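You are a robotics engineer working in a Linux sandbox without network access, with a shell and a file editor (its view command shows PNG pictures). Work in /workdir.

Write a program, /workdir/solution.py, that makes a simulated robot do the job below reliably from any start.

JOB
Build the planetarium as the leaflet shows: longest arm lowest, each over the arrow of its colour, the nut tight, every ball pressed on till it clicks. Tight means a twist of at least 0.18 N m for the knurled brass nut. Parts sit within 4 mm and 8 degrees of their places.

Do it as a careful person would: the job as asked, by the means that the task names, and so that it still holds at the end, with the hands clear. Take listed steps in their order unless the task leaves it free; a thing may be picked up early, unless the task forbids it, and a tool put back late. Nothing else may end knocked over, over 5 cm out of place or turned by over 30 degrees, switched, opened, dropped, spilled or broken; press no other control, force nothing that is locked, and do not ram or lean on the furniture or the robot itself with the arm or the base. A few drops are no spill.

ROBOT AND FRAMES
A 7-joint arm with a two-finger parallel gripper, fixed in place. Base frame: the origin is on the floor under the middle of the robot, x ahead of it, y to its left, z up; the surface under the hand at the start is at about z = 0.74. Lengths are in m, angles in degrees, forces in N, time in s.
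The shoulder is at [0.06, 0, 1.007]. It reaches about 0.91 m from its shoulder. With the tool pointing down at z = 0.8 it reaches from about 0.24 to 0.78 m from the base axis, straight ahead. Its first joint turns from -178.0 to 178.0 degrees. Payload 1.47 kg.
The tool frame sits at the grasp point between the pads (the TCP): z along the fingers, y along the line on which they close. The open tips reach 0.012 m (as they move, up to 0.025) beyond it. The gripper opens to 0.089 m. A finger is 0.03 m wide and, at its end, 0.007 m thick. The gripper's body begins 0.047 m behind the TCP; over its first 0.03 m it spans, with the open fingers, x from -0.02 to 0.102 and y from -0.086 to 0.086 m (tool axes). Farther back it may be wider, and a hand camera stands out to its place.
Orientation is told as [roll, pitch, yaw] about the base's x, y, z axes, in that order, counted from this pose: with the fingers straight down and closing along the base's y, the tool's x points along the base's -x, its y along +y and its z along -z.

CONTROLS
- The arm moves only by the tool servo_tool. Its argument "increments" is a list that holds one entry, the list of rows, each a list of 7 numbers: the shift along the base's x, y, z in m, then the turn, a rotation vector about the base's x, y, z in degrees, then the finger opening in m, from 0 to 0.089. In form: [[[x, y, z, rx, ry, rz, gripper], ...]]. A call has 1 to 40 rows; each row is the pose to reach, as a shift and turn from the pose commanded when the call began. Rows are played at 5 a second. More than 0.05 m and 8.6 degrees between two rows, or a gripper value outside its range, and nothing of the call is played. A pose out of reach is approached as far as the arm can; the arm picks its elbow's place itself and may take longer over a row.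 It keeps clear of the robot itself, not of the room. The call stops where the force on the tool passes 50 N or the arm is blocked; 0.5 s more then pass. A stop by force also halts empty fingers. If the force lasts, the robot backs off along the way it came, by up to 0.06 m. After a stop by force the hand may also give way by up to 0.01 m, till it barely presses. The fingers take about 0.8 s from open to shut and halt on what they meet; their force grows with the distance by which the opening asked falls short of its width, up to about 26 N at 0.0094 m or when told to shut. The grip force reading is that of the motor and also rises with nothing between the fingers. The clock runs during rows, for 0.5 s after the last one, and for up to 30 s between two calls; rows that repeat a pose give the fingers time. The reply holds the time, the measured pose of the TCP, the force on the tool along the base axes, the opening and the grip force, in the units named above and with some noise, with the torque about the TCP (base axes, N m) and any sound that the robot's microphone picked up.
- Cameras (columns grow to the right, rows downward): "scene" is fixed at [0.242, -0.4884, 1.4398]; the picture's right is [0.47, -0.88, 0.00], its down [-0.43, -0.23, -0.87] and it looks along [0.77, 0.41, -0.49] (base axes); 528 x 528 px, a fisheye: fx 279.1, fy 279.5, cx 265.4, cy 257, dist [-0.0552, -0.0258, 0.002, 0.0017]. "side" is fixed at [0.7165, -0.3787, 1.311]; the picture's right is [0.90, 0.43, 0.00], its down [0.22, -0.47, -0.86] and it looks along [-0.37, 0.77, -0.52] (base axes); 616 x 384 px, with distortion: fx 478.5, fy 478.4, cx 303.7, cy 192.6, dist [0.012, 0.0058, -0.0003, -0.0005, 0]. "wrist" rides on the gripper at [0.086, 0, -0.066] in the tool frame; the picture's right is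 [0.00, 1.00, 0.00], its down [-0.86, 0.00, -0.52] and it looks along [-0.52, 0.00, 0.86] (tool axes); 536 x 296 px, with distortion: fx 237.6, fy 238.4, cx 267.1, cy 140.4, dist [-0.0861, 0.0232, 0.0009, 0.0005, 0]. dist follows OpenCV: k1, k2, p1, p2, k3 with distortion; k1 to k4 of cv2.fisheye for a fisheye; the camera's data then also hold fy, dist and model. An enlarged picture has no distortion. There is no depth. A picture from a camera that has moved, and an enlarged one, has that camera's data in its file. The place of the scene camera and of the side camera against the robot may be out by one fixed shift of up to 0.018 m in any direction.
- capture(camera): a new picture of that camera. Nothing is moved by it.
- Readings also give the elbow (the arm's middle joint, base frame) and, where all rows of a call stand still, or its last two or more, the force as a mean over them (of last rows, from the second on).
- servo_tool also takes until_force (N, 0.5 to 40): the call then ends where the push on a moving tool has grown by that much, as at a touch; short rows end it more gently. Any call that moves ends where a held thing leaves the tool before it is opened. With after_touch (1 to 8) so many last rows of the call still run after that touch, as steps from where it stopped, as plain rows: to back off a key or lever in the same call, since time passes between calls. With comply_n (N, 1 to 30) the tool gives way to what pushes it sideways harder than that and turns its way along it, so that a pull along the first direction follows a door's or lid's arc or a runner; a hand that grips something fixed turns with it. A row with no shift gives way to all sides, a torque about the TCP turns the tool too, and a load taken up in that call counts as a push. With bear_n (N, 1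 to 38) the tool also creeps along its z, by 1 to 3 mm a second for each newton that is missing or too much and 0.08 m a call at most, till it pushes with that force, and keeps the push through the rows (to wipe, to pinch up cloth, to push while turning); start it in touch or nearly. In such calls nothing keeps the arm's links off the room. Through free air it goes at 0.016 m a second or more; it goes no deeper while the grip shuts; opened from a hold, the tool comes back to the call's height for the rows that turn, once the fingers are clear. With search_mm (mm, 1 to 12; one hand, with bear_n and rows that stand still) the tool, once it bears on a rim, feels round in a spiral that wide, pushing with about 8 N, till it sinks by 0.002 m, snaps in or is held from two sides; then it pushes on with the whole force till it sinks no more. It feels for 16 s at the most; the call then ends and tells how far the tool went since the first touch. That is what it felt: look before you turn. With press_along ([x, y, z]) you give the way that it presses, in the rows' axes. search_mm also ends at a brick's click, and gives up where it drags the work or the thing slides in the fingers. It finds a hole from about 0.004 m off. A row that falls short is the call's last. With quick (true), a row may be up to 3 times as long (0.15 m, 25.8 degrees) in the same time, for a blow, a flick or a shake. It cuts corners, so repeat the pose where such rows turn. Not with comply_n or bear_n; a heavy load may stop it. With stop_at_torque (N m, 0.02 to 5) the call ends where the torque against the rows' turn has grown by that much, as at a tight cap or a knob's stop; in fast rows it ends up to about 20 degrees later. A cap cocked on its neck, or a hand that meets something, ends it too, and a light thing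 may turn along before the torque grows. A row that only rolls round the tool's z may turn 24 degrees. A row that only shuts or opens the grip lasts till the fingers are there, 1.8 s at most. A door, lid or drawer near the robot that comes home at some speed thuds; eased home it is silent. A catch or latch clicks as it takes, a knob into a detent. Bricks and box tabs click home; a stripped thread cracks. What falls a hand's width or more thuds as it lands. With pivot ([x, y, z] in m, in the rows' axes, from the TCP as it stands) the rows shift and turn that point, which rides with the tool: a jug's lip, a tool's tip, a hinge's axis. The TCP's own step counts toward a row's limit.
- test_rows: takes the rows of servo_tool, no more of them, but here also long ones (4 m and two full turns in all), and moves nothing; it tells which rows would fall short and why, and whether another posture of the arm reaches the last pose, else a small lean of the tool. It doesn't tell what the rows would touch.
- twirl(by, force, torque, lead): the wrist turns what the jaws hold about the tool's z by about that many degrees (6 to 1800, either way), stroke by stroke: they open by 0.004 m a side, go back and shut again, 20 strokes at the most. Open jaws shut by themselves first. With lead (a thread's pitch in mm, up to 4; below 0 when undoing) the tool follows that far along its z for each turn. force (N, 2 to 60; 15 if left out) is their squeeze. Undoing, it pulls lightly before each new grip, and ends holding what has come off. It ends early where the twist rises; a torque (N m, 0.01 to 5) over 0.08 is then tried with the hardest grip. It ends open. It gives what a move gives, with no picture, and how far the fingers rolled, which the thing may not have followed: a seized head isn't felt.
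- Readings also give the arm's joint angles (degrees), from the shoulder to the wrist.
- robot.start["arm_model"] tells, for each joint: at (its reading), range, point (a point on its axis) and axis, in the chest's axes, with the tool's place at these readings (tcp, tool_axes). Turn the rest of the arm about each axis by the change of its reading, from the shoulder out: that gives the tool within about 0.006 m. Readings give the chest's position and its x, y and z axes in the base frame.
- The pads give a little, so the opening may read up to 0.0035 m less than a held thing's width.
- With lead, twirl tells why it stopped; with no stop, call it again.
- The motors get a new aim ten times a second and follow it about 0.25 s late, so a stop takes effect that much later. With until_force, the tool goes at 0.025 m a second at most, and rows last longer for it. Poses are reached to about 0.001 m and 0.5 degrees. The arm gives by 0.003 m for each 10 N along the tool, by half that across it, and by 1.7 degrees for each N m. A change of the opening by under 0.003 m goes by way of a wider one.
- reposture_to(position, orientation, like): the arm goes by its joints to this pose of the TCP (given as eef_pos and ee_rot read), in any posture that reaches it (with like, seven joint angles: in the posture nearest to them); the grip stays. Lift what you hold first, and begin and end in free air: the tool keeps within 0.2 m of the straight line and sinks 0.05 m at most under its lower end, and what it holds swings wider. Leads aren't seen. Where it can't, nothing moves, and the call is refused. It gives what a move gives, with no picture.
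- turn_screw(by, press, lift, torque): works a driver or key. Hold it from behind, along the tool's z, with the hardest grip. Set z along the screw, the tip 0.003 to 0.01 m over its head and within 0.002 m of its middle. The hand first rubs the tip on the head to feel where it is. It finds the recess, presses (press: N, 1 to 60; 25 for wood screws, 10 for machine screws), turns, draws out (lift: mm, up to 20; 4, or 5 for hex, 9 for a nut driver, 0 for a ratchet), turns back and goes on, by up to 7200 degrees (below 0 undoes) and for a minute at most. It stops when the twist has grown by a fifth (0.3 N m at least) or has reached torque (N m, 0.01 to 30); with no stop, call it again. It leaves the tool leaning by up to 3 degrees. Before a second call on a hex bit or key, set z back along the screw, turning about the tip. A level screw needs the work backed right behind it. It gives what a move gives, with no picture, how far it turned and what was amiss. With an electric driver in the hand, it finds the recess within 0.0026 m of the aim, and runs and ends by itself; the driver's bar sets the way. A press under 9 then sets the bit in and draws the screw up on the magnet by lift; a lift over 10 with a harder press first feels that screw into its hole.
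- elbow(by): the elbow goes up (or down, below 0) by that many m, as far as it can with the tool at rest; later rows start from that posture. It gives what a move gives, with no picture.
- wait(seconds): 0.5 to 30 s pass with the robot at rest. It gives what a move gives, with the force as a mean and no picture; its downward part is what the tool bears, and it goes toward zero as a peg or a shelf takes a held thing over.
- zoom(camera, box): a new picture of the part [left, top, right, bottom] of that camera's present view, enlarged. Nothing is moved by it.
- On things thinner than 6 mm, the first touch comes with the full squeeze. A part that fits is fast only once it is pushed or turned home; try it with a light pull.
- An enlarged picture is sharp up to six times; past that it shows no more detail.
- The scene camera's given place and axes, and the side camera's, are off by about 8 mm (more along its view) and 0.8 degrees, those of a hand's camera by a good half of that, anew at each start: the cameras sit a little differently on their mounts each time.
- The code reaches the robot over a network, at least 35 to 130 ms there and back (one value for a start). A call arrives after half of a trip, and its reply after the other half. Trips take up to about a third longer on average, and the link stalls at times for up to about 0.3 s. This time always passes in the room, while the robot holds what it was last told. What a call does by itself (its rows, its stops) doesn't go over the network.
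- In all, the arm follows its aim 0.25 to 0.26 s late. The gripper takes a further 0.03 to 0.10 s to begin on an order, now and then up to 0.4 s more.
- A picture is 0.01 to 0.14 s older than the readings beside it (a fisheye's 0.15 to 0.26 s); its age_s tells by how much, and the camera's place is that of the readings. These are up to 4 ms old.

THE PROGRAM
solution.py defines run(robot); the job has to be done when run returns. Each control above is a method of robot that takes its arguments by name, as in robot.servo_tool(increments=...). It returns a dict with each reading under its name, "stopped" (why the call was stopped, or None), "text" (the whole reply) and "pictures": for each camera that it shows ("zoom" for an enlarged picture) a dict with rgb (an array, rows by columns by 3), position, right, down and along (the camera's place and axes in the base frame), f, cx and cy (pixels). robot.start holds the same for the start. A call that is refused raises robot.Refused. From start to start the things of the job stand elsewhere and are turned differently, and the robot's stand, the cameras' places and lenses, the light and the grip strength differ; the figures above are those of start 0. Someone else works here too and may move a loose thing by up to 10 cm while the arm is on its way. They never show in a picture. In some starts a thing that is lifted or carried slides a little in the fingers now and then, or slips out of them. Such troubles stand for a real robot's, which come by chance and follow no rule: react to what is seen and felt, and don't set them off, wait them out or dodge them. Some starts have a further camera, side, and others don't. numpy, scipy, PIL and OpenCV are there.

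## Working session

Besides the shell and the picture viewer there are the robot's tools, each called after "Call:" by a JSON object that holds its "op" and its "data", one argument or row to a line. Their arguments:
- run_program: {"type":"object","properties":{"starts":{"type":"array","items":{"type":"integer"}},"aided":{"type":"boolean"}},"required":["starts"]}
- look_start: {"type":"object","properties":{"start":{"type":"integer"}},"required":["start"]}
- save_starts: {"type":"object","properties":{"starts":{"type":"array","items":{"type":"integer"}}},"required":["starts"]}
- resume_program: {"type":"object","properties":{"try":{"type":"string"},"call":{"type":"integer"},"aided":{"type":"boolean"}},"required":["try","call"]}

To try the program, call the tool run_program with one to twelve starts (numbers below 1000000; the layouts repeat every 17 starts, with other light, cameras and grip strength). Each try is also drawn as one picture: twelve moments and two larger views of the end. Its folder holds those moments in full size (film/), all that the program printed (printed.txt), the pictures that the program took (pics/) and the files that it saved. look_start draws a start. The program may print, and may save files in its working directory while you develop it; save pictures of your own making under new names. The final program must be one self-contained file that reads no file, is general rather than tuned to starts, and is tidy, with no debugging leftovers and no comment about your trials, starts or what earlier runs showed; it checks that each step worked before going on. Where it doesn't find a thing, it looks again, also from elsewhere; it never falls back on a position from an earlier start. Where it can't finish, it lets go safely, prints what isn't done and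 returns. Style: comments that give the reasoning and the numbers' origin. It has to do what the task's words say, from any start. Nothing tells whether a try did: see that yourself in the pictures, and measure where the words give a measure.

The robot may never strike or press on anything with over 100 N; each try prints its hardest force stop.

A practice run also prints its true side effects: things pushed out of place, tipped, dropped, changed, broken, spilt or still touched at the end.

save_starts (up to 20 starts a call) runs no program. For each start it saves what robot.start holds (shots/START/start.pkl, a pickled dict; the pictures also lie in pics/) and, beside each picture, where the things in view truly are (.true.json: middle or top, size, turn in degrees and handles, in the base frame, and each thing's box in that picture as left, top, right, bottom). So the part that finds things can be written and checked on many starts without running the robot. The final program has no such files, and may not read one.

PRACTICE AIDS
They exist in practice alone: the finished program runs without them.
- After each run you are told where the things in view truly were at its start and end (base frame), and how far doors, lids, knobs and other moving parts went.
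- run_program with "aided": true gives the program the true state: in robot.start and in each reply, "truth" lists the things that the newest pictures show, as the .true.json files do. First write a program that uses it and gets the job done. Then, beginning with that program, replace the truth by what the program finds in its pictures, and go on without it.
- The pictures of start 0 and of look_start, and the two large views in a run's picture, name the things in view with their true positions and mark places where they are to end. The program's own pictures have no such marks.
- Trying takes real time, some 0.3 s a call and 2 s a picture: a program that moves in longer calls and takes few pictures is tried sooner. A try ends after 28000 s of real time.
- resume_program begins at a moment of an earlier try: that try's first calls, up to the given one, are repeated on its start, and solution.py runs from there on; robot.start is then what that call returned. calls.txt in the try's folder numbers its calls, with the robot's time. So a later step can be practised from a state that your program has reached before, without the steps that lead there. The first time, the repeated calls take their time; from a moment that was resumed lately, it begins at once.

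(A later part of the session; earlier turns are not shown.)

```bash
cd /workdir; cat src/70_job.py src/90_run.py
```

```text
# ------------------------------------------------------------------ taking and setting down

class Handler(Planner):

    def go(self, goal, opening=None, rest=2):
        if not self.room.travel(goal, opening, rest):
            raise Trouble("the hand did not get there")

    def lower(self, goal, force, step=5, **options):
        """Down until the goal is reached or the push has grown by force. How many mm are missing."""
        self.hand.line(goal, step, until_force=force, rest=2, **options)
        log("  lower", self.hand.pose[:3, 3] - goal[:3, 3], self.hand.force)
        return self.hand.pose[2, 3] - goal[2, 3]

    def back_off(self, height, opening=None, back=0):
        """Open the fingers, if asked, then go straight up and back along them."""
        hand = self.hand
        if opening is not None:
            hand.grip(opening)
        top = shifted(hand.aim, height * Z)
        return hand.play(paced(hand.aim, top, 16) + paced(top, shifted(top, -back * top[:3, 2]), 16))

    def holding(self):
        """The pads give by up to 3.5 mm; empty fingers close by 10 mm or more."""
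        return -6 < self.hand.gap - self.width < 2.5

    def take(self, part, grasp, views):
        hand = self.hand
        before = part.pose
        self.go(shifted(grasp.tool, grasp.rise * Z), grasp.opening)
        part.tumbled = True         # should this fail, it is measured anew from all sides
        close = self.picture(part)
        if not (self.confirm(part, [close], 4) and self.confirm(part, views + [close])):
            raise Trouble("it is no longer there")
        tool = part.pose @ inverse(before) @ grasp.tool if isinstance(part, Arm) else shifted(grasp.tool, (part.pose - before)[:3, 3])
        tool[:3, :3] = swing(tool[:3, 2], grasp.tool[:3, 2]) @ tool[:3, :3]
        over = shifted(tool, min(grasp.rise, 22) * Z)
        hand.line(over, 12, rest=2)
        hand.settle(over, 0.8)
        if self.lower(tool, 5) > 3:
            # Whatever it was, the next grip keeps off it.
            tips = corners(-9, 9, -hand.gap / 2 - 4, hand.gap / 2 + 4, *[finger_reach(hand.gap) + 3] * 2)
            self.bumps.enter(with_radius(apply(hand.pose, tips), 7))
            hand.line(over, 12)
            raise Trouble("the fingers met something on the way down")
        hand.settle(tool, 0.5, 3)
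        log("  at grasp", hand.pose[:3, 3] - tool[:3, 3], hand.force)
        hand.grip(max(grasp.width - 12, 0))
        log("  shut", hand.gap, hand.force)
        self.width = grasp.width
        if not self.holding():
            self.back_off(grasp.rise, grasp.opening)
            raise Trouble("the fingers did not close on it")
        grip = inverse(hand.pose) @ part.pose
        # The fingers have drawn it to their middle.
        grip[1, 3] = (inverse(tool) @ part.pose)[1, 3]
        self.hold(part, grip)
        self.bumps.clear()
        # No part weighs more than 1 N. One that pulls back is fast on something, which must stay down.
        low, top = hand.aim, shifted(hand.aim, grasp.rise * Z)
        if not hand.play(paced(low, shifted(low, 6 * Z), 2) + paced(shifted(low, 6 * Z), top, 6), until_force=5):
            if self.holding() and hand.pose[2, 3] < top[2, 3] - 3:
                self.lower(low, 8, step=2)
                self.unhold(part)
                self.back_off(grasp.rise, grasp.opening)
        if part.grip is None or not self.holding():
            raise Trouble("it did not come up")

    def set_down(self, part):
        hand = self.hand
        self.measure_grip(part)
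        T, opening = self.parking(part, self.width)
        if T is None:
            raise Trouble("there is no place to set it down")
        tool = T @ inverse(part.grip)
        self.go(shifted(tool, 30 * Z))
        hand.line(shifted(tool, 5 * Z), 12)
        self.lower(shifted(tool, -3 * Z), 2.5, step=1)
        self.unhold(part)
        part.tumbled = tilt_of(T) > 1
        self.back_off(42, opening)

    def held(self):
        return next((part for part in self.parts if part.grip is not None), None)

    def recover(self, trouble, subject):
        """Report a trouble. If the fingers have lost their part, it will be sought where it has fallen."""
        print(f"{subject.name}: {trouble}")
        log("TROUBLE", subject.name, trouble)
        self.hand.wait(1)
        part = self.held()
        if part and not self.holding():
            self.unhold(part)
            place = part.pose[:3, 3]
            if norm((place - self.seat(part)[:3, 3])[:2]) < 4:      # it may have dropped into its place
                self.back_off(30, self.width + 8)
                if not isinstance(part, (Ball, Nut)) and self.check(part):
                    return
            part.tumbled = True
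            part.pose, part.merit = self.lying(part, place, bearing(part.pose[:3, 0])), 0.

    def move_aside(self, part):
        """Put a part in a freer place; False if it can't be gripped."""
        views = self.find(part)
        grasp = self.any_grip(part, self.picks(part))
        if grasp is not None:
            self.take(part, grasp, views)
            self.set_down(part)
        return grasp is not None

    def make_room(self, part):
        """Forget what the fingers have met, or else move the nearest neighbour that can be moved."""
        if len(self.bumps.beads):
            return self.bumps.clear()
        gaps = {other: norm(other.spheres()[:, None, :3] - part.spheres()[:, :3]).min()
                for other in self.loose() if other is not part and other.pose is not None}
        return any(self.move_aside(other) for other in sorted(gaps, key=gaps.get) if gaps[other] < 90)

    def fetch(self, part):
        """Take the part in a grip that can seat it, by way of other grips if need be."""
        for regrips in range(5):
            views = self.find(part)
            picks = self.picks(part)
            # An arm that has toppled is stood up first, as it is measured best when it lies flat.
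            cost, grasp = self.plan(part, [] if isinstance(part, Arm) and tilt_of(part.pose) > 8 else picks)
            direct = grasp is not None and cost < picks[0].cost + (12 if isinstance(part, Arm) else 8) + 3 * regrips
            if not direct:
                grasp = self.any_grip(part, picks)
            if grasp is None:
                self.make_room(part)
                raise Trouble("there is no room for the fingers round it")
            log("plan", part.name, direct, cost, grasp.cost, grasp.width, grasp.opening, grasp.rise, (inverse(grasp.tool) @ part.pose)[:3, 3], "lean", np.degrees(np.arcsin(grasp.tool[2, 0])))
            self.take(part, grasp, views)
            if direct:
                return
            self.set_down(part)
        raise Trouble("no grip was found that could seat it")


# ------------------------------------------------------------------ the job

class Job(Handler):

    def survey(self):
        for _ in range(3):
            self.find_chart()
            if self.calibrate():
                self.map_table()
                return self.watch_model()
        raise Trouble("the camera could not be measured on the star chart")

    def present(self, part):
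        """Bring the held part just over its seat, measuring both on the way.
        Returns the tool pose that seats it, and the opening that will let it go."""
        hand, rise = self.hand, self.rise(part) + 4
        for _ in range(3):
            cost, seat, opening = self.placings(part, part.grip, self.width)
            if not np.isfinite(cost):
                self.set_down(part)
                raise Trouble("it can't be seated in this grip")
            planned, before = seat @ inverse(part.grip), self.seat(part)
            hover = approach(planned, rise, 24)[-1]
            self.go(hover, rest=3)
            if not self.measure_grip(part):
                raise Trouble("it is not seen in the hand")
            if not self.measure_model(part):
                self.watch_model()
                # If it is where it was, it was only hidden from here.
                if apart(self.seat(part), before)[0] > 2:
                    continue
                self.go(hover, rest=3)
            now = self.seat(part)
            tool = (now if isinstance(part, Arm) else pose(seat[:3, :3], now[:3, 3])) @ inverse(part.grip)
            distance, angle = apart(tool, planned)
            # The way down was checked for the planned pose only.
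            if distance < 7 and angle < (3 if isinstance(part, Nut) else 8):
                hand.line(shifted(tool, rise * Z), 8, rest=2)
                hand.settle(shifted(tool, rise * Z), 0.35)
                log("  over seat", hand.pose[:3, 3] - tool[:3, 3], apart(hand.pose, tool)[1])
                return tool, opening
        raise Trouble("it does not keep still in the hand")

    def withdraw(self, part, tool):
        """Lift a part that did not go home off its post or pin again, yielding sideways."""
        top = shifted(self.hand.aim, (tool[2, 3] + self.rise(part) + 6 - self.hand.aim[2, 3]) * Z)
        self.hand.line(top, 5, comply_n=2, until_force=12)

    def leave(self, part, opening):
        """Let go of a part on its seat, draw back and see that it stayed there."""
        self.unhold(part)
        self.back_off(self.rise(part) + 4, opening, 24)
        if not self.check(part):
            raise Trouble("it did not stay in its place")

    def check(self, part):
        """Whether the part is seen in its place: well within the 4 mm and 8 degrees allowed."""
        self.measure_chart()
        seat = self.seat(part)
        part.pose, part.oriented = seat, True
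        for attempt in range(3):
            if attempt:
                self.look_aslant(part)
            sigma = (0.4, 0.4, 2, 1, 1, 2) if isinstance(part, Arm) else (1, 1, 2, 3, 3, 0.01)
            T, share = fit(part, seat, [self.picture(part)], sigma, 2.5, self.others(part), seat[:3, :3])
            distance, angle = apart(T, seat)
            log("check", part.name, share, (inverse(seat) @ T)[:3, 3], rotvec(seat[:3, :3].T @ T[:3, :3]))
            if share > (0.35 if attempt else 0.5) and distance < 3 and angle < 6:
                part.pose, part.seated = T if isinstance(part, Arm) else seat, True
                return True
        return False

    def rub(self, part, radius, twist):
        """Circle a part that has caught on a rim, in a widening spiral and with a push of only
        3 N, which doesn't drag the base along, until it sinks where the hole is."""
        hand = self.hand
        T = hand.aim @ part.grip
        for steps in np.arange(1, 37).reshape(4, 9):
            sunk = (T - hand.aim @ part.grip)[2, 3]
            if sunk > 2.5:
                break
            places = T[:3, 3] + radius * (steps[:, None] / 36) ** 0.6 * heading(50. * steps) - sunk * Z
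            turns = rot(twist * (np.sin(1.9 * steps) * np.minimum(1, steps / 12))[:, None] * Z) @ T[:3, :3]
            hand.play([pose(R, place) @ inverse(part.grip) for R, place in zip(turns, places)],
                      rest=0, bear_n=3, press_along=[0, 0, -1])
            log("  rubbed", (self.hand.pose @ part.grip - T)[:3, 3], self.hand.force)

    def thread(self, arm):
        """The hole has 0.2 mm of play a side, so the hand lets the post guide it. An arm caught on
        the post's shoulder is 8 mm or more too high; one that is nearer has slid in the fingers."""
        hand = self.hand
        tool, opening = self.present(arm)
        for attempt in range(3):
            if attempt:
                self.rub(arm, 1.5, 2.5)
                hand.line(pose(tool[:3, :3], hand.aim[:3, 3]))
            missing = self.lower(shifted(hand.aim, (tool[2, 3] - 4 - hand.aim[2, 3]) * Z), 6, comply_n=1.5) - 4
            if not self.holding():
                raise Trouble("it slipped out of the fingers")
            if missing < 6:
                return self.leave(arm, opening)
        self.withdraw(arm, tool)
        raise Trouble("it stuck on the post")

    def screw(self, nut):
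        """Set the nut on the stud and turn it till the twist is half as much again as is asked for.
        The stud stands 8.5 mm over the arms and takes some six turns; a call makes up to three."""
        hand = self.hand
        tool, _ = self.present(nut)
        if not 5 < self.lower(shifted(tool, 4 * Z), 3, step=1.5) + 4 < 10.5:
            self.withdraw(nut, tool)
            raise Trouble("it did not meet the stud")
        hold = (hand.pose - hand.pose @ nut.grip)[2, 3]
        self.unhold(nut)
        for _ in range(8):
            hand.twirl(by=1080, lead=1.25, torque=0.27)
            tight, turn = "torque" in hand.stopped, swing(hand.pose[:3, 2], -Z) @ hand.pose[:3, :3]
            height = self.gauge(nut, hand.pose[2, 3] - hold - 0.5)
            if tight and height < 1.5:
                self.back_off(40)
                nut.pose, nut.seated = self.seat(nut), True
                return
            tool = pose(turn, nut.pose[:3, 3] + hold * Z)
            if apart(hand.pose, tool)[0] > 15:
                self.go(shifted(tool, 40 * Z), 44)
            hand.line(tool, 5)
            if tight:       # it binds before it is down: ease it
                hand.twirl(by=-150, lead=-1.25)
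        self.back_off(40, 44)
        raise Trouble("it did not screw down")

    def gauge(self, nut, guess):
        """How far over its seat the nut stands on the stud, as seen from here or else from other sides."""
        for attempt in range(3):
            if attempt == 1:
                self.back_off(40, 44)
            if attempt:
                self.look_aslant(nut)
            self.measure_chart()
            seat = self.seat(nut)
            T = shifted(seat, np.clip(guess - seat[2, 3], 0, 9) * Z)
            nut.pose, share = fit(nut, T, [self.picture(nut, 20)], (0.3, 0.3, 3, 0.1, 0.1, 0.01), 3, self.others(nut))
            log("twirled", self.hand.gap, "guess", guess - seat[2, 3], "nut", nut.pose[2, 3] - seat[2, 3], share)
            if share > 0.5:
                return nut.pose[2, 3] - seat[2, 3]
        raise Trouble("it is not seen on the stud")

    def press(self, ball):
        """A ball snaps on at some 3 N. Rows of 1 mm keep the push from overshooting much."""
        hand = self.hand
        tool, opening = self.present(ball)
        hand.heard = ""
        missing = self.lower(shifted(tool, -7 * Z), 8, step=1) - 7
        if not hand.heard_snap() and missing > 1.5 and self.holding():
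            self.rub(ball, 2, 0)
        if not hand.heard_snap() and hand.pose[2, 3] - tool[2, 3] < 3:
            self.lower(shifted(hand.aim, -9 * Z), 14, step=1, comply_n=1)
        if not hand.heard_snap():
            self.withdraw(ball, tool)
            raise Trouble("it did not click")
        self.leave(ball, opening)

    def lay(self, ring):
        """The planet's round top centres the ring, which has 0.5 mm of play a side."""
        tool, opening = self.present(ring)
        if self.lower(shifted(tool, -1.5 * Z), 3, step=2, comply_n=1) > 1.5 + 5:
            self.withdraw(ring, tool)
            raise Trouble("it did not go over the planet")
        self.leave(ring, opening)

    def fit_on(self, part):
        """Fetch and seat a part. After any trouble, go on from what the fingers and the camera tell."""
        action = {Arm: self.thread, Nut: self.screw, Ball: self.press, Ring: self.lay}[type(part)]
        searches = 0
        for attempt in range(12):
            try:
                if self.held() and (self.held() is not part or attempt % 3 == 0):
                    self.set_down(self.held())
                if part.grip is None:
                    self.fetch(part)
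                    checkpoint(self, "held " + part.name)
                action(part)
                checkpoint(self, part.name)
                return
            except (Trouble, self.hand.robot.Refused) as trouble:
                self.recover(trouble, part)
                checkpoint(self, "trouble " + part.name)
                if part.seated:
                    return
                searches += part.pose is None and part.grip is None
                if searches == 2:
                    break
        raise Trouble(f"the {part.name} could not be fitted")

    def empty_hand(self):
        for _ in range(3):
            part = self.held()
            try:
                if part:
                    self.set_down(part)
            except (Trouble, self.hand.robot.Refused) as trouble:
                self.recover(trouble, part)

    def clear_site(self):
        """Parts that the growing model would fence in are moved aside while there is room."""
        for part in self.parts[1:]:
            if not self.held() and part.pose is not None and self.fenced_in(part):
                try:
                    self.move_aside(part)
                except (Trouble, self.hand.robot.Refused) as trouble:
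                    self.recover(trouble, part)
                    self.empty_hand()

    def finish(self):
        for part in self.parts:
            if not part.seated:
                self.fit_on(part)

    def stand_clear(self):
        """Put down whatever is held, and take the hand up and away from the model."""
        self.empty_hand()
        self.room.travel(self.overhead(self.azimuth(self.hand.pose[:3, 3]), height=430))


def run(robot):
    job = Job(robot)
    try:
        job.survey()
        checkpoint(job, "survey")
        job.clear_site()
        checkpoint(job, "cleared")
        job.finish()
    except (Trouble, robot.Refused) as trouble:
        print(f"Stopped, as {trouble}. Not fitted:", ", ".join(part.name for part in job.parts if not part.seated))
    else:
        print("The planetarium is built.")
    job.stand_clear()
```

```bash
cd /workdir; cat src/55_look.py
```

```text
class Lookout(Scene):
    """Close looks at single things."""

    def others(self, part):
        return [thing for thing in self.room.things.values()
                if thing is not part and (thing.pose is not None or thing.grip is not None)]

    def loose(self):
        return [part for part in self.parts if not part.seated and part.grip is None]

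    def picture(self, part, margin=8):
        """An enlarged picture of a part, wherever it is."""
        T = part.pose if part.grip is None else self.hand.pose @ part.grip
        standing = isinstance(part, Arm) and part.grip is None and tilt_of(T) < 20
        points = part.beads[part.beads[:, 2] < 20] if standing else part.beads
        if part.grip is not None and isinstance(part, Arm):
            points = points[norm(apply(part.grip, points[:, :3])) < 60]
        return self.camera.frame(apply(T, points[:, :3]), margin + points[:, 3].max())

    def hidden(self, tools, targets, size, skip):
        """For each tool pose, how much of a target of that size is hidden: 0 if none, 1 at its middle."""
        spheres = self.room.spheres(skip)
        spheres = spheres[spheres[:, 2] + spheres[:, 3] > min(targets[0][2] + 5, 1000)]
        free = []
        for T, target in zip(tools, targets):
            sight = apply(T, self.camera.mount[:3, 3]) - target
            along = np.clip((spheres[:, :3] - target) @ sight / (sight @ sight), 0.1, 1)
            free.append((norm(spheres[:, :3] - target - along[:, None] * sight) - spheres[:, 3]).min())
        return np.maximum(0, 1 - np.array(free) / size)

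    def vantage(self, target, size, views, skip=()):
        """Go to the best of the views (cost, distance, yaw, lean, up) of a thing of that size.
        The more of it is hidden, the worse the view. The yaw taken, or None."""
        hand, room = self.hand, self.room
        poses = np.array([self.camera.viewpoint(target, *view[1:]) for view in views])
        joints, ok = hand.chain.solve(poses)
        costs = np.array([view[0] for view in views]) + hand.chain.strain(joints) / 2
        costs += np.abs(joints - hand.joints).max(1) / 100
        costs += 5 * self.hidden(poses, [target] * len(poses), size, skip)
        tries = 0
        for i in np.argsort(costs):
            if ok[i] and room.clearance(poses[i], OPEN, load=room.load)[0] >= 25 and room.arm_clearance(joints[i])[0] >= 15:
                if room.travel(poses[i], OPEN):
                    return views[i][2]
                tries += 1
                if tries == 4:
                    break
        return None

    def look_down_on(self, place, size, skip=(), distance=330):
        """From 330 mm, a picture holds all that lies within a shove (100 mm) of the place."""
        views = [(abs(lean - 12) / 20 + extra / 60, distance + extra, yaw, lean, up) for yaw in np.arange(0, 360, 20)
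                 for lean, up in ((12, 10), (24, 6), (-4, 10), (-20, 10)) for extra in (0, 60)]
        if self.vantage(place, size, views, skip) is None:
            return None
        return self.camera.frame(place + circle(125), 0)

    def look_aslant(self, part, distance=210):
        """Go to a close view of a part, from another side than the present one."""
        now = bearing(-self.hand.pose[:3, 0])
        views = [(max(0, 100 - abs(wrap(yaw - now))) / 15 + extra / 80 + abs(lean + 8) / 30, distance + extra, yaw, lean, 0)
                 for yaw in np.arange(0, 360, 20) for lean in (-8, 10, -22) for extra in (0, 70, 140)]
        self.vantage(part.spheres()[:, :3].mean(0), part.top[0], views, [part.name, "post"])

    def confirm(self, part, views, reach=0., least=0.5):
        """Refine the pose of a loose part that is within reach of it; False if its edges are not there."""
        T = snap(part, part.pose, views[-1], reach) if reach else part.pose
        sigma = 3, 3, 2 if isinstance(part, (Ball, Ring)) else 0.7, 0.2, 0.2, 2 * isinstance(part, Arm) + 0.01
        T, share = fit(part, T, views, sigma, 2.5, self.others(part))
        log("confirm", part.name, share, T[:3, 3], T[:3, 3] - part.pose[:3, 3], rotvec(T[:3, :3] @ part.pose[:3, :3].T))
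        if share > least:
            part.pose, part.merit = T, 1.
        return share > least

    def review(self, view):
        """Check the loose parts that should show in a view. Seek in it those that don't, and the doubtful ones."""
        if view.inside(view.pixels(self.chart.pose[:3, 3])):
            self.measure_chart(view)
        gone = [part for part in self.loose() if part.pose is None or part.merit < 0.45 or (
            view.inside(view.pixels(part.pose[:3, 3]), 20)
            and fit(part, part.pose, [view], (3, 3, 2, 0.2, 0.2, 2), 3, self.others(part))[1] < 0.35)]
        log("review", [part.name for part in gone])
        if gone:
            self.locate(gone, self.merge([view]), (0.45,))

    def rummage(self, part, views):
        """(merit, pose) for the ways in which a part may lie in the views, in any attitude, the best first."""
        others, found = self.others(part), []
        part.oriented = False
        guesses = Tint(part, views, [thing for thing in others if thing.merit > 0.4], self.room).guesses(
            24 if isinstance(part, Nut) else 10)
        for score, T in guesses:
            if score > max(0.05, 0.7 * guesses[0][0]) and not (norm(part.ruled_out[:, :3] - T[:3, 3]) < 5).any():
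                seen = [view for view in views if view.inside(view.pixels(apply(T, part.beads[:, :3]))).mean() > 0.5]
                T, share = fit(part, T, seen[-3:], (2, 2, 2, 4, 4, 4), 2.5, others)
                log("   guess", part.name, T[:3, 3], tilt_of(T), "score", score, "share", share)
                found.append((share * score / 0.35, T))
        return sorted(found, key=lambda entry: -entry[0])

    def untangle(self, part, view):
        """Find a part that may lie anyhow in a view, and measure it from two more sides. The views, or None."""
        views = [view]
        while True:
            merit, T = (self.rummage(part, views) + [(0, None)])[0]
            log("untangle", part.name, len(views), merit)
            if merit < 0.2 + 0.07 * len(views):
                return None
            # A ball's stub is sought later, and a nut that is nearly upright is quite so.
            level = isinstance(part, Ball) or isinstance(part, Nut) and tilt_of(T) < 10
            part.pose = pose(place=T[:3, 3]) if level else T
            if len(views) == 3:
                part.merit = 1.
                return views
            self.look_aslant(part, 260)
            views.append(self.camera.frame(part.spheres()[:, :3], 25 + part.top[0] / 2))

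    def inspect(self, part):
        """Close views of a part that is at or near its supposed place, or None."""
        last, ball = part.spheres()[:, :3].mean(0), isinstance(part, Ball)
        view = self.look_down_on(last, part.top[0], [part.name])
        if view is None:
            return None
        self.review(view)
        if ball or not part.tumbled:
            if norm(part.spheres()[:, :3].mean(0) - last) > 40:
                self.look_down_on(part.spheres()[:, :3].mean(0), part.top[0], [part.name])
            views = [self.picture(part, 14)]
            if self.orient(part, views) if ball else self.confirm(part, views, 6, 0.65):
                return views
        views = self.untangle(part, view)
        return views if views and (not ball or self.orient(part, views)) else None

    def seek(self, part, views, least):
        """Give a lost part its likeliest place in the views of a sweep, and leads."""
        self.locate([part], self.merge(views), (least,))
        if part.pose is None or part.merit < 0.6:
            for merit, T in self.rummage(part, views)[:1]:
                if merit > least + 0.1:
                    part.leads = [part.pose] * (part.pose is not None) + list(part.leads)
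                    part.pose, part.merit, part.tumbled = T, 0., True

    def find(self, part):
        """Close views of a loose part, wherever it has got to. If it is not where it was,
        it is sought near by, then at its leads, then all over the table from two heights."""
        sweeps = [(None, {})] * (part.pose is not None) + [(self.whole_table(), {})] + [
            (self.whole_table() + 7, dict(out=out, height=330)) for out in (400, 680)]
        while True:
            if part.pose is not None:
                last = part.pose[:3, 3]
                views = self.inspect(part)
                if views:
                    part.ruled_out, part.tumbled = Part.ruled_out, False
                    return views
                part.ruled_out = np.vstack([part.ruled_out, with_radius(part.pose[:3, 3], 5)])
                part.pose = None
            if part.leads and len(sweeps) < 4:
                part.pose, part.merit = part.leads.pop(0), 0.
            elif sweeps:
                azimuths, where = sweeps.pop(0)
                views = self.sweep(self.azimuth(last) + np.array([-14, 0, 14]) if azimuths is None else azimuths, **where)
                if views:
                    self.seek(part, views, 0.4 if azimuths is None else 0.2)
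            else:
                part.ruled_out = Part.ruled_out
                raise Trouble("it was not found")

    def stub(self, ball, views, ways, doubt=0.):
        """The likeliest of the ways for the stub to point, and the evidence for it, less its doubt."""
        T = ball.pose if ball.grip is None else views[0].tool @ ball.grip
        evidence = sum(stub_evidence(ball, view, apply(inverse(view.eye), T[:3, 3]), ways @ view.eye[:3, :3],
                                     self.others(ball)) for view in views) - doubt
        return ways[evidence.argmax()], evidence.max()

    def orient(self, ball, views):
        """Find a ball's centre and its stub, from slanting views that are added to views.
        A ball on its stub stands higher than one that has tipped over, whose stub shows
        from some side; a faint sign of it is followed up from there. False if there is no such ball."""
        for ball.oriented in (True, False):
            if self.confirm(ball, views, 8):
                break
        else:
            return False
        ball.oriented, yaws, guess = False, [], None
        while not ball.oriented and len(yaws) < 6:
            sides = np.arange(0, 360, 15)
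            dull = sum(np.maximum(0, (110 if guess is None else 50) - np.abs(wrap(sides - yaw))) for yaw in yaws) / 15
            dull += 0 * sides if guess is None else np.abs(wrap(sides - bearing(-guess))) / 30
            options = [(cost + extra / 80 + abs(lean + 14) / 40, 190 + extra, yaw, lean, up) for yaw, cost in zip(sides, dull)
                       for lean, up in ((-14, -10), (-30, 6), (-4, -10)) for extra in (0, 70, 150)]
            yaws.append(self.vantage(ball.pose[:3, 3], ball.top[0] + 5, options, [ball.name]))
            if yaws[-1] is None:
                break
            views.append(self.picture(ball, 6))
            ball.pose, share = fit(ball, ball.pose, views, (3, 3, 3, 0.01, 0.01, 0.01), 3, self.others(ball))
            if share < 0.3:
                return False
            way, evidence = self.stub(ball, views, directions(np.degrees(0.6 / ball.depth)))
            centre = ball.pose[:3, 3]
            spare = centre[2] - self.room.ground(centre) - ball.depth
            log("orient", ball.name, share, "spare", spare, "tilt", angle_between(way, -Z), bearing(way), "evidence", evidence)
            if spare > -1.3 and (evidence < 14 or angle_between(way, -Z) < 15):
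                way, ball.oriented = -Z, True
            elif len(yaws) > 1:
                agreed = guess is not None and angle_between(way, guess) < 10
                ball.oriented = evidence > (16 - 2 * len(yaws) if agreed else 14)
            ball.pose, guess = pose(swing(-Z, way), centre), way if evidence > 5 else None
        if not ball.oriented:
            raise Trouble("it was not seen which way its stub points")
        return True

    def measure_chart(self, view=None):
        """Measure the base from where the hand is; False if it is not seen at or near its place."""
        chart = self.chart
        view = view or self.camera.frame(apply(chart.pose, circle(80, CHART)), 5)
        for reach in (0, 14):
            T = snap(chart, chart.pose, view, reach) if reach else chart.pose
            T, share = fit(chart, T, [view], (4, 4, 0.1, 0.01, 0.01, 3), 4, self.others(chart))
            log("chart", share, T[:3, 3], T[:3, 3] - chart.pose[:3, 3], rotvec(T[:3, :3] @ chart.pose[:3, :3].T))
            if share > 0.7:
                self.move_model(T)
                return True
        return False

    def watch_model(self):
        """Measure the base from above, and seek it if someone has moved it."""
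        for attempt in range(3):
            if attempt:
                self.find_chart()
            model = [name for name, thing in self.room.things.items() if thing.seated or thing is self.post]
            self.look_down_on(apply(self.chart.pose, CHART * Z), 60, model, 360)
            if self.measure_chart():
                return
        raise Trouble("the base could not be measured")

    def measure_model(self, part):
        """Measure where the seat for a part is now; False if it is not seen. The base slides
        easily, and the square hole's play lets an arm point up to 2 degrees off its arrow."""
        seen = self.measure_chart()
        if isinstance(part, Ball):
            carrier = self.carrier(part)
            view = self.camera.frame(apply(carrier.pose, carrier.pins[part.colour] - 8 * Z), 20)
            sigma = (0.3, 0.3, 0.3, 0.2, 0.2, 2 if isinstance(carrier, Arm) else 0.01)
            T, share = fit(carrier, carrier.pose, [view], sigma, 5, self.others(carrier), carrier.pose[:3, :3])
            log("arm", carrier.name, share, (inverse(carrier.pose) @ T)[:3, 3], rotvec(carrier.pose[:3, :3].T @ T[:3, :3]), "pin", apply(T, carrier.pins[part.colour]) - apply(carrier.pose, carrier.pins[part.colour]))
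            if share > 0.6:
                carrier.pose, seen = T, True
        return seen

    def carrier(self, ball):
        return self.nut if ball.colour == "sun" else self.arms["green" if ball.colour == "moon" else ball.colour]

    def measure_grip(self, part):
        """Measure how the part sits in the fingers; False if it is not seen there. One picture
        tells little of the distance, so this relies on the part sliding only downward."""
        view, grip = self.picture(part), part.grip
        down = -view.tool[2, :3]
        axes = np.column_stack([unit(np.cross(Y, down)), Y, down])
        sigma = (0.2, 0.5, 2, 0.5, 0.7, 1.5 * isinstance(part, Arm) + 0.01)
        best = 0
        # A ball may have pivoted between the pads, so it is also tried without its stub.
        for part.oriented, slid in product((True, False)[:1 + isinstance(part, Ball)], (0, 4, -3, 8)):
            if best < 0.85:
                G, share = fit_in_hand(part, shifted(grip, slid * down), view, sigma, 3, axes)
                if share > best + (0.15 if part.oriented else 0.25):
                    part.grip, best = G, share
        if isinstance(part, Ball):
            before = -(view.tool @ part.grip)[:3, 2]
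            ways = directions(np.degrees(0.25 / part.depth), before, 30)
            way, evidence = self.stub(part, [view], ways, angle_between(ways, before) / 2)
            log("stub in hand", angle_between(way, before), evidence)
            if evidence > 6:
                part.grip[:3, :3] = swing(-part.grip[:3, 2], way @ view.tool[:3, :3]) @ part.grip[:3, :3]
            part.oriented = True
        G = part.grip
        log("grip", part.name, best, G[:3, 3], (G[:3, 3] - grip[:3, 3]) @ axes, rotvec(G[:3, :3] @ grip[:3, :3].T), self.hand.gap)
        self.hold(part, G if best > 0.45 else grip)
        return best > 0.45

    def hold(self, part, grip):
        part.pose, part.grip = None, grip
        self.room.load = moved(grip, part.beads)

    def unhold(self, part):
        part.pose, part.grip = self.hand.pose @ part.grip, None
        self.room.load = None
```

```bash
cd /workdir; cat src/40_camera.py
```

```text
# ------------------------------------------------------------------ the hand camera

class View:
    """An undistorted picture, with the hand's state when it was taken."""

    def __init__(self, camera, picture):
        self.source = camera
        self.rgb = np.ascontiguousarray(picture["rgb"])
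        self.height, self.width = self.rgb.shape[:2]
        self.f, self.centre = picture["f"], np.array([picture["cx"], picture["cy"]])
        axes = rot(rotvec(np.array([picture[k] for k in ("right", "down", "along")]).T))
        self.told = pose(axes, 1000 * np.array(picture["position"])) @ inverse(MOUNT)
        self.gap = camera.hand.gap

    @property
    def tool(self):
        bias = self.source.bias
        return pose(rot(-bias[3:]) @ self.told[:3, :3], self.told[:3, 3] - bias[:3])

    @property
    def eye(self):
        return self.tool @ self.source.mount

    def project(self, points):
        """Pixels of points given in the camera's frame."""
        return self.centre + self.f * points[..., :2] / np.maximum(points[..., 2:], 5)

    def pixels(self, points):
        return self.project(apply(inverse(self.eye), points))

    def inside(self, pixels, margin=0):
        return ((pixels >= margin) & (pixels <= (self.width - 1 - margin, self.height - 1 - margin))).all(-1)

    def on_plane(self, pixels, height):
        eye = self.eye
        rays = np.concatenate([(pixels - self.centre) / self.f, np.ones_like(pixels[..., :1])], -1) @ eye[:3, :3].T
        return eye[:3, 3] + rays * ((height - eye[2, 3]) / np.minimum(rays[..., 2], -0.05))[..., None]

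    def depths(self, things=(), grow=1.5):
        """For each pixel, how near the fingers or any of the things come in front of the camera."""
        seen = inverse(self.eye)
        bodies = [apply(inverse(self.source.mount), corners(*box)) for box in hand_boxes(self.gap)[:6]]
        for thing in things:
            C = seen @ thing.pose if thing.grip is None else inverse(self.source.mount) @ thing.grip
            bodies += [apply(C, solid) for solid in thing.cover(inverse(C)[:3, 3])]
        depth = np.full((self.height, self.width), 1e4, np.float32)
        for body in sorted(bodies, key=lambda b: -b[:, 2].min()):
            near, pixels = body[:, 2].min(), self.project(body)
            if body[:, 2].max() > 10 and (pixels.max(0) > 0).all() and (pixels.min(0) < (self.width, self.height)).all():
                hull = cv2.convexHull(pixels.round().astype(np.int32))
                cv2.fillConvexPoly(depth, hull, float(near))
                width = 2 * grow * self.f / max(body[:, 2].mean(), 60)
                cv2.polylines(depth, [hull], True, float(near), max(1, int(width)))
        return depth

    def outline(self, part, C):
        """Points on the edges that the part shows when its pose in the camera's frame is C,
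        and the outward normal of each in the picture."""
        union = np.zeros((self.height, self.width), np.uint8)
        loops = []
        for solid in part.solids(inverse(C)[:3, 3]):
            if apply(C, solid)[:, 2].min() < 10:
                continue
            pixels = self.project(apply(C, solid))
            hull = cv2.convexHull(pixels.astype(np.float32), returnPoints=False)[:, 0]
            cv2.fillConvexPoly(union, (16 * pixels[hull]).round().astype(np.int32), 1, shift=4)
            loops.append((solid[hull], True))
        points, normals = [np.empty((0, 3))], [np.empty((0, 2))]
        for loop, silhouette in loops + [(mark, False) for mark in part.marks]:
            pixels = self.project(apply(C, loop))
            sides = np.roll(pixels, -1, 0) - pixels
            along = np.concatenate([[0], np.cumsum(norm(sides))])
            at = np.arange(1, min(along[-1], 2e4), 3.)
            side = np.searchsorted(along, at) - 1
            share = ((at - along[side]) / norm(sides[side]))[:, None]
            p = loop[side] * (1 - share) + np.roll(loop, -1, 0)[side] * share
            n = unit(sides[side])[:, ::-1] * (1, -1)
            uv = self.project(apply(C, p))
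            n *= np.sign(((uv - pixels.mean(0)) * n).sum(1))[:, None]
            keep = self.inside(uv, 5)
            if silhouette:
                keep &= sample(union, uv + 2.5 * n, cv2.INTER_NEAREST) == 0
            elif len(loop) < 8:         # corners blur
                keep &= np.minimum(at - along[side], along[side + 1] - at) > 3
            points.append(p[keep])
            normals.append(n[keep])
        return np.vstack(points), np.vstack(normals)

    def nearest_edge(self, pixels, normals, reach):
        """How far along each normal the best edge lies, and its contrast. A change of hue
        counts more than one of brightness, which shadows make too."""
        steps = np.arange(-reach - 2, reach + 2.1, 0.5)
        grid = pixels[:, None] + steps[:, None] * normals[:, None]
        across = normals[:, None, ::-1] * (1, -1)
        image = self.rgb.astype(np.float32)
        profile = sum(sample(image, grid + k * across) for k in (-1, 0, 1)) / 3
        change, level = profile[:, 5:] - profile[:, :-5], (profile[:, 5:] + profile[:, :-5]) / 2
        shade = (change * unit(level + 8)).sum(-1)
        contrast = np.sqrt(6 * (change ** 2).sum(-1) - 5 * shade ** 2 + 1e-9) / np.sqrt(norm(level) + 30)
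        middles = (steps[5:] + steps[:-5]) / 2
        best = (contrast * (1 - 0.3 * (middles / reach) ** 2))[:, 1:-1].argmax(1) + 1
        a, b, c = (contrast[np.arange(len(best)), best + k] for k in (-1, 0, 1))
        offset = middles[best] + 0.25 * np.clip((a - c) / np.minimum(a - 2 * b + c, -1e-6), -2, 2)
        return offset, b * ((b >= a * 0.97) & (b >= c * 0.97))

    def gradients(self, blur):
        """The squares xx, xy and yy of the picture's relative change per pixel, hue counting most."""
        image = cv2.GaussianBlur(np.log(self.rgb + np.float32(8)), (0, 0), blur)
        gy, gx = np.gradient(2.5 * image - 1.5 * image.mean(-1, keepdims=True), axis=(0, 1))
        return np.stack([(gx * gx).mean(-1), (gx * gy).mean(-1), (gy * gy).mean(-1)], -1)

    def plan(self, image, corner, shape, scale, height):
        """The picture, or an image of its size, redrawn as a map of a level plane
        (columns along x, rows along y, scale mm a pixel)."""
        seen = inverse(self.eye)
        K = np.array([[self.f, 0, self.centre[0]], [0, self.f, self.centre[1]], [0, 0, 1]])
        H = K @ np.column_stack([scale * seen[:3, :2], apply(seen, (*corner[:2], height))])
        return cv2.warpPerspective(image, H, shape[::-1], flags=cv2.INTER_LINEAR | cv2.WARP_INVERSE_MAP)


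def sample(image, pixels, how=cv2.INTER_LINEAR):
    """The image's values at any array of pixel positions."""
    flat = np.asarray(pixels, np.float32).reshape(-1, 2)
    grid = np.resize(flat, (len(flat) // 1000 + 1, 1000, 2)) if len(flat) else np.zeros((1, 1, 2), np.float32)
    values = cv2.remap(image, grid, None, how, borderMode=cv2.BORDER_REPLICATE)
    return values.reshape(-1, *image.shape[2:])[:len(flat)].reshape(pixels.shape[:-1] + image.shape[2:])


def edge_strength(gradients, pixels, normals, faint):
    """0 to 1 for how clearly an edge with that normal runs through each pixel."""
    (nx, ny), (xx, xy, yy) = np.moveaxis(normals, -1, 0), np.moveaxis(sample(gradients, pixels), -1, 0)
    across = xx * nx * nx + 2 * xy * nx * ny + yy * ny * ny
    return across / (across + 5 * (xx + yy - across) + faint ** 2)


def snap(part, T, view, reach):
    """The pose, shifted on the level by up to reach mm (an arm's end swings by half that),
    at which the part's outline lies best on the edges in a view."""
    points, normals = view.outline(part, inverse(view.eye) @ T)
    if len(points) < 8:
        return T
    thin = len(points) // 120 + 1
    gradients = view.gradients(max(0.8, 0.7 * view.f / norm(T[:3, 3] - view.eye[:3, 3])))
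    shifts = np.pad(grid(reach, 1.).reshape(-1, 2), ((0, 0), (0, 1)))
    best = (-1, T)
    for turn in np.degrees(np.linspace(-1, 1, 7) * reach / 2 / part.length) if isinstance(part, Arm) else [0]:
        turned = pose(rot(turn * Z) @ T[:3, :3], T[:3, 3])
        pixels = view.pixels(apply(turned, points[::thin]) + shifts[:, None])
        score = edge_strength(gradients, pixels, normals[::thin], 0.03).mean(1) - 0.05 * norm(shifts) / reach
        if score.max() > best[0]:
            best = score.max(), shifted(turned, shifts[score.argmax()])
    return best[1]


def match_edges(part, views, placed, sigma, slack, others=()):
    """Fit a part's edges to pictures. placed(x, view) gives the part's pose in the camera's
    frame for the unknowns x, which are expected within sigma; slack is how many mm the
    edges may be out at first. Returns x and the share of the edges that was found."""
    sigma = np.asarray(sigma, float)
    x = np.zeros(len(sigma))
    depths = [view.depths(others) for view in views]
    share = 0.
    for narrowing in (1, 0.7, 0.45, 0.3, 0.15, 0, 0):
        slopes, misses, weights, scales = [], [], [], []
        for view, depth in zip(views, depths):
            C = placed(x, view)
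            points, normals = view.outline(part, C)
            seen = apply(C, points)
            clear = sample(depth, view.project(seen), cv2.INTER_NEAREST) > seen[:, 2] + 3
            if clear.sum() < 8:
                continue
            points, normals, pixels = points[clear], normals[clear], view.project(seen[clear])
            zoom = view.f / seen[clear, 2].mean()
            reach = max(2.5, part.roughness * zoom, narrowing * slack * zoom)
            offset, contrast = view.nearest_edge(pixels, normals, round(2 * reach) / 2)
            slopes.append(np.column_stack([((view.project(apply(placed(x + 0.01 * e, view), points)) - pixels)
                                            * normals).sum(1) / 0.01 for e in np.eye(len(x))]))
            misses.append(offset)
            weights.append(np.clip(contrast / 1.5 - 0.3, 0, 1))
            scales.append(np.full(len(offset), reach / 4))
        if not slopes:
            return x, 0.
        J, miss, weight, scale = map(np.concatenate, (slopes, misses, weights, scales))
        step = np.zeros(len(x))
        for k in (3, 2, 1.4, 1, 1):
            # Neighbouring points err together: about ten count as one independent reading.
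            w = 0.1 * weight / (scale ** 2 + ((miss - J @ step) / k) ** 2)
            step = np.linalg.solve(J.T @ (w[:, None] * J) + np.diag(sigma ** -2), J.T @ (w * miss) - x / sigma ** 2)
        x = x + step
        share = np.mean((weight > 0.3) & (np.abs(miss - J @ step) < 2 * scale))
    return x, share


def nudged(T, x, axes=np.eye(3)):
    """The pose shifted by x[:3] and turned about its origin by x[3:], both in the given axes."""
    return pose(rot(axes @ x[3:6]) @ T[:3, :3], T[:3, 3] + axes @ x[:3])


def fit(part, T, views, sigma, slack, others=(), axes=np.eye(3)):
    """Refine the pose of a part that stands still while the views are taken."""
    seen = {view: inverse(view.eye) for view in views}
    x, share = match_edges(part, views, lambda x, view: seen[view] @ nudged(T, x, axes), sigma, slack, others)
    return nudged(T, x, axes), share


def fit_in_hand(part, grip, view, sigma, slack, axes):
    """Refine the pose of the held part in the tool frame."""
    seen = inverse(view.source.mount)
    x, share = match_edges(part, [view], lambda x, view: seen @ nudged(grip, x, axes), sigma, slack)
    return nudged(grip, x, axes), share


def directions(spacing, about=Z, within=180):
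    """Evenly spread directions, about spacing degrees apart, in a cone."""
    share = (1 - np.cos(np.radians(within))) / 2
    k = np.arange(int(41253 * share / spacing ** 2)) + 0.5
    z = 1 - 2 * share * k / len(k)
    return (heading(137.508 * k) * np.sqrt(1 - z ** 2)[:, None] + z[:, None] * Z) @ swing(Z, about).T


def stub_evidence(ball, view, centre, ways, others=()):
    """For each way in which a ball's stub might point (in the camera's frame, like the centre):
    the mm of its outline that show as edges in the view, less those that should and don't."""
    zoom = view.f / centre[2]
    gradients = view.gradients(max(0.8, 0.3 * zoom))
    depths, eye = view.depths(others), unit(-centre)
    evidence = []
    for way in np.array_split(ways[:, None], len(ways) // 1500 + 1):
        aside = unit(np.cross(way, eye + 1e-6))
        nearer, facing = np.cross(aside, way), way @ eye
        pieces = []     # points from the centre, their stretch of outline, whether the stub itself shows them
        for radius, out, side in ball.rims:
            n = int(3 * radius + 8)
            cos, sin = heading(np.arange(n) * 360 / n).T[:2, :, None]
            # Of a face that is turned away, the near half of the rim shows, and nothing of the hole.
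            shown = (side * facing > 0.3 * (radius < 3)) | ((sin.T > 0) & (radius > 3))
            pieces.append((out * way + radius * (cos * aside + sin * nearer),
                           (cos * nearer - sin * aside) * 2 * np.pi * radius / n, shown))
        for side in (5, -5):
            points = (ball.depth - np.arange(0.5, 4)[:, None]) * way + side * aside
            pieces.append((points, way + 0 * points, np.ones(points.shape[:2], bool)))
        points, stretch, shown = (np.concatenate(part, 1) for part in zip(*pieces))
        # The ball hides what is behind it, and its own limb proves nothing.
        sight = unit(centre + points)
        off_limb = norm(np.cross(centre, sight)) - ball.radius
        shown &= (off_limb > 0.7) | ((off_limb < -0.7) & ((points * sight).sum(-1) < 0))
        pixels = view.project(centre + points)
        shown &= view.inside(pixels, 2) & (sample(depths, pixels, cv2.INTER_NEAREST) > centre[2] + points[..., 2])
        tangent = (view.project(centre + points + stretch) - pixels) / zoom
        strength = edge_strength(gradients, pixels, unit(tangent)[..., ::-1] * (1, -1), 0.17 / zoom)
        evidence.append((shown * norm(tangent) * (strength - 0.4)).sum(1))
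    return np.concatenate(evidence)


class Camera:
    def __init__(self, hand):
        self.hand = hand
        self.lens = {k: v for k, v in hand.robot.start["pictures"]["wrist"].items() if k != "rgb"}
        self.size = np.array(hand.robot.start["pictures"]["wrist"]["rgb"].shape[1::-1])
        self.mount, self.balance = MOUNT, np.ones(3)
        self.biases, self.bias = [], np.zeros(6)

    def take(self, box=None):
        box = (0, 0, *self.size) if box is None else box
        reply = self.hand.robot.zoom(camera="wrist", box=[int(b) for b in box])
        view = View(self, reply["pictures"]["zoom"])
        # A picture's stated place is finer and fresher than the last move's reading,
        # but lies off it by a constant, which is averaged out here.
        T = self.hand.pose
        self.biases.append([*(view.told - T)[:3, 3], *rotvec(view.told[:3, :3] @ T[:3, :3].T)])
        self.bias = np.median(self.biases, 0)
        return view

    def raw_pixels(self, points, tool):
        """Where points lie in the camera's own, distorted picture."""
        seen = apply(inverse(tool @ self.mount), points)
        flat = np.clip(seen[..., :2] / np.maximum(seen[..., 2:], 5), -1.5, 1.5)
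        r2, lens = (flat ** 2).sum(-1, keepdims=True), self.lens
        flat *= 1 + lens["dist"][0] * r2 + lens["dist"][1] * r2 ** 2
        return flat * lens["f"] + (lens["cx"], lens["cy"])

    def frame(self, points, margin):
        """An enlarged picture that holds the points, with a margin in mm round them."""
        points = np.atleast_2d(points)
        pixels = self.raw_pixels(points, self.hand.pose)
        distance = norm(points - apply(self.hand.pose, self.mount[:3, 3])).min()
        low, high = pixels.min(0), pixels.max(0)
        # Enlarging more than six times shows nothing more.
        half = self.size / 2 * np.clip(((high - low + 2 * margin * self.lens["f"] / distance) / self.size).max(), 1 / 6, 1)
        middle = np.clip((low + high) / 2, half, self.size - half)
        return self.take(np.concatenate([middle - half, middle + half]).round())

    def viewpoint(self, target, distance, yaw, lean, up=10, right=0):
        """The tool pose that has the target so many degrees off the picture's middle."""
        R = pointing_down(yaw, lean)
        ray = self.mount[:3, :3] @ unit(np.array([np.tan(np.radians(right)), -np.tan(np.radians(up)), 1]))
        return pose(R, target - R @ (self.mount[:3, 3] + distance * ray))
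```

```bash
cd /workdir; cat dev/lg.sh; ls runs | tail -15; for d in runs/023_*; do echo == $d; grep -n -B14 "did not click" $d/out.txt | grep -v "^--" | cut -c1-200 | grep -E "grip|arm |over seat|lower|rubbed|TROUBLE|stub" ; done | head -120
```

```text
#!/bin/bash
# lg.sh RUN FROM TO [maxlines]
awk -v a=$2 -v b=$3 '{n=substr($1,2)+0; if(substr($1,1,1)!="[" || (n>=a && n<=b)) print}' /workdir/runs/$1/out.txt | grep -v -e ' cand ' -e reposture -e 'at grasp' -e 'fingers rolled' | sed 's/; the commanded pose.*//; s/the force on the tool changed by as much as was asked/force/; s/<servo_tool> //; s/  */ /g; s/\[ /[/g; s/ \]/]/g' | cut -c1-${5:-200} | head -${4:-60}
022_start49
022_start60
022_start81
023_start100
023_start101
023_start102
023_start103
023_start104
023_start105
023_start106
023_start107
023_start108
023_start109
023_start110
023_start111
== runs/023_start100
463-[600 1169s]   lower [-0.67  0.99 -0.37] [-0.09  0.   -0.13]
467-[609 1186s] stub in hand 0.5 13.09
468-[609 1186s] grip red planet 0.96 [-10.71   0.12  19.4 ] [-0.05  0.12  0.19] [ 0.35 -0.15 -0.4 ] 17.3
470-[611 1186s] arm red arm 0.92 [-0.16 -0.01 -0.34] [ 0.02  0.13 -0.94] pin [ 1.06  0.98 -0.52]
471-[613 1189s]   over seat [0.12 0.2  9.74] 0.31
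473-[614 1193s]   lower [0.72 0.3  5.84] [-0.2  0.6  1.2]
474-[615 1196s]   lower [0.  0.4 4.8] [0.55 1.15 4.26]
475:[616 1197s] TROUBLE red planet it did not click
== runs/023_start101
544-[663 1141s] stub in hand 1.11 6.98
545-[663 1141s] grip blue planet 0.91 [ 0.16 -0.03 16.03] [-0.07 -0.03  0.05] [ 0.17  0.94 -0.07] 23.7
547-[665 1141s] arm blue arm 0.99 [-0.38  0.   -0.03] [-0.   -0.23  1.41] pin [ 1.59 -3.32  0.55]
548-[668 1145s]   over seat [-0.25  0.15  9.99] 0.13
550-[669 1148s]   lower [-1.05 -0.95 14.69] [-0.3  0.3  1.4]
551-[670 1150s]   rubbed [ 0.51  0.27 -0.09] [-0.6 -0.3  2.8]
552-[671 1152s]   rubbed [-0.94  2.04 -0.61] [2.1 2.2 1. ]
553-[672 1155s]   rubbed [-1.45 -3.51 -2.2 ] [-0.3 -0.8 -0.2]
554-[673 1157s]   rubbed [ 1.83 -1.35 -6.19] [-2.7 -4.   3. ]
555-[674 1160s]   lower [5.3 2.3 5.4] [ 1.04 -1.5   5.93]
556:[675 1161s] TROUBLE blue planet it did not click
== runs/023_start102
== runs/023_start103
== runs/023_start104
401-[481 953s] stub in hand 1.81 5.02
402-[481 953s] grip green planet 0.98 [ 5.27  0.12 16.36] [-0.04  0.12 -0.55] [ 0.02 -0.04 -0.01] 20.6
404-[483 953s] arm green arm 0.62 [-0.24  0.21  0.32] [ 0.01 -0.22  2.18] pin [2.92 0.41 0.56]
405-[490 961s]   over seat [ 0.18 -0.23 10.23] 0.38
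407-[491 964s]   lower [ 0.68 -0.83 15.73] [ 0.5 -0.5  1.9]
408-[492 966s]   rubbed [-1.    1.02 -0.13] [-0.2 -0.3  2.3]
409-[493 968s]   rubbed [-1.93  1.22 -0.9 ] [-1.9  0.9  2.3]
410-[494 971s]   rubbed [ 0.92 -1.36 -0.69] [-1.3  1.5  3.1]
411-[495 973s]   rubbed [-0.14  0.97 -1.83] [-4.7  2.1  5. ]
412:[496 974s] TROUBLE green planet it did not click
413-[500 978s] stub in hand 1.37 8.25
414-[500 978s] grip green planet 0.94 [ 5.16  0.19 16.15] [ 0.01  0.07 -0.23] [-0.41  1.37  0.24] 20.6
416-[502 978s] arm green arm 0.86 [-0.65  0.24  0.58] [ 0.17 -0.66 -2.17] pin [-2.58  1.04  1.45]
417-[505 982s]   over seat [-0.16 -0.15  9.41] 0.35
419-[506 986s]   lower [0.44 0.15 8.41] [-0.5  0.8  1.6]
420-[507 989s]   lower [-0.3  0.4  8.6] [1.76 0.53 6.5 ]
421:[508 990s] TROUBLE green planet it did not click
861-[946 1855s] stub in hand 1.23 7.23
862-[946 1855s] grip blue planet 0.99 [-0.33  0.13 15.86] [-0.05  0.13 -0.17] [ 0.72  0.9  -0.27] 23.7
864-[948 1855s] arm blue arm 0.97 [0.15 0.02 0.06] [-0.04 -0.07  1.39] pin [2.59 2.56 0.23]
865-[949 1857s]   over seat [0.07 0.03 9.57] 0.28
867-[950 1860s]   lower [-0.03 -0.57  8.57] [0.1 0.5 1.2]
868-[951 1862s]   rubbed [ 0.18  0.28 -0.21] [-0.8 -1.3  2.3]
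869-[952 1865s]   rubbed [-0.54  0.45 -0.07] [ 2.6 -1.8  1.6]
870-[953 1867s]   rubbed [-0.63  0.15 -0.1 ] [-0.6  1.   4.1]
871-[954 1870s]   rubbed [ 0.17 -0.33 -0.43] [-7.1  1.3  4.1]
872-[955 1872s]   lower [3.2 0.4 7.9] [-3.94  2.24  8.92]
873:[956 1874s] TROUBLE blue planet it did not click
== runs/023_start105
== runs/023_start106
== runs/023_start107
== runs/023_start108
== runs/023_start109
== runs/023_start110
== runs/023_start111
648-[765 1564s] stub in hand 0.7 -0.75
649-[765 1564s] grip moon 0.83 [ 9.26  0.18 17.63] [-0.03  0.18 -2.57] [ 0.02 -0.01 -0.01] 12.9
651-[767 1564s] arm green arm 0.84 [-0.26 -0.13  0.04] [ 0.1  -0.13  0.21] pin [-0.47  0.05  0.26]
652-[770 1569s]   over seat [0.22 0.17 9.41] 0.16
654-[771 1572s]   lower [-0.18 -0.23  9.21] [-2.1 -0.2  0.7]
655-[772 1574s]   rubbed [ 0.28  0.33 -0.49] [-2.2 -1.7  4. ]
656-[773 1577s]   rubbed [-0.48  0.48 -0.3 ] [ 1.5 -2.   1.9]
657-[774 1579s]   rubbed [-0.85 -0.21 -0.91] [0.1 0.1 3.4]
658-[775 1582s]   rubbed [ 0.51 -0.79 -0.8 ] [-4.5 -0.5  3.9]
659-[776 1584s]   lower [1.  0.  6.6] [-1.9  -0.98  8.14]
660:[777 1586s] TROUBLE moon it did not click
```

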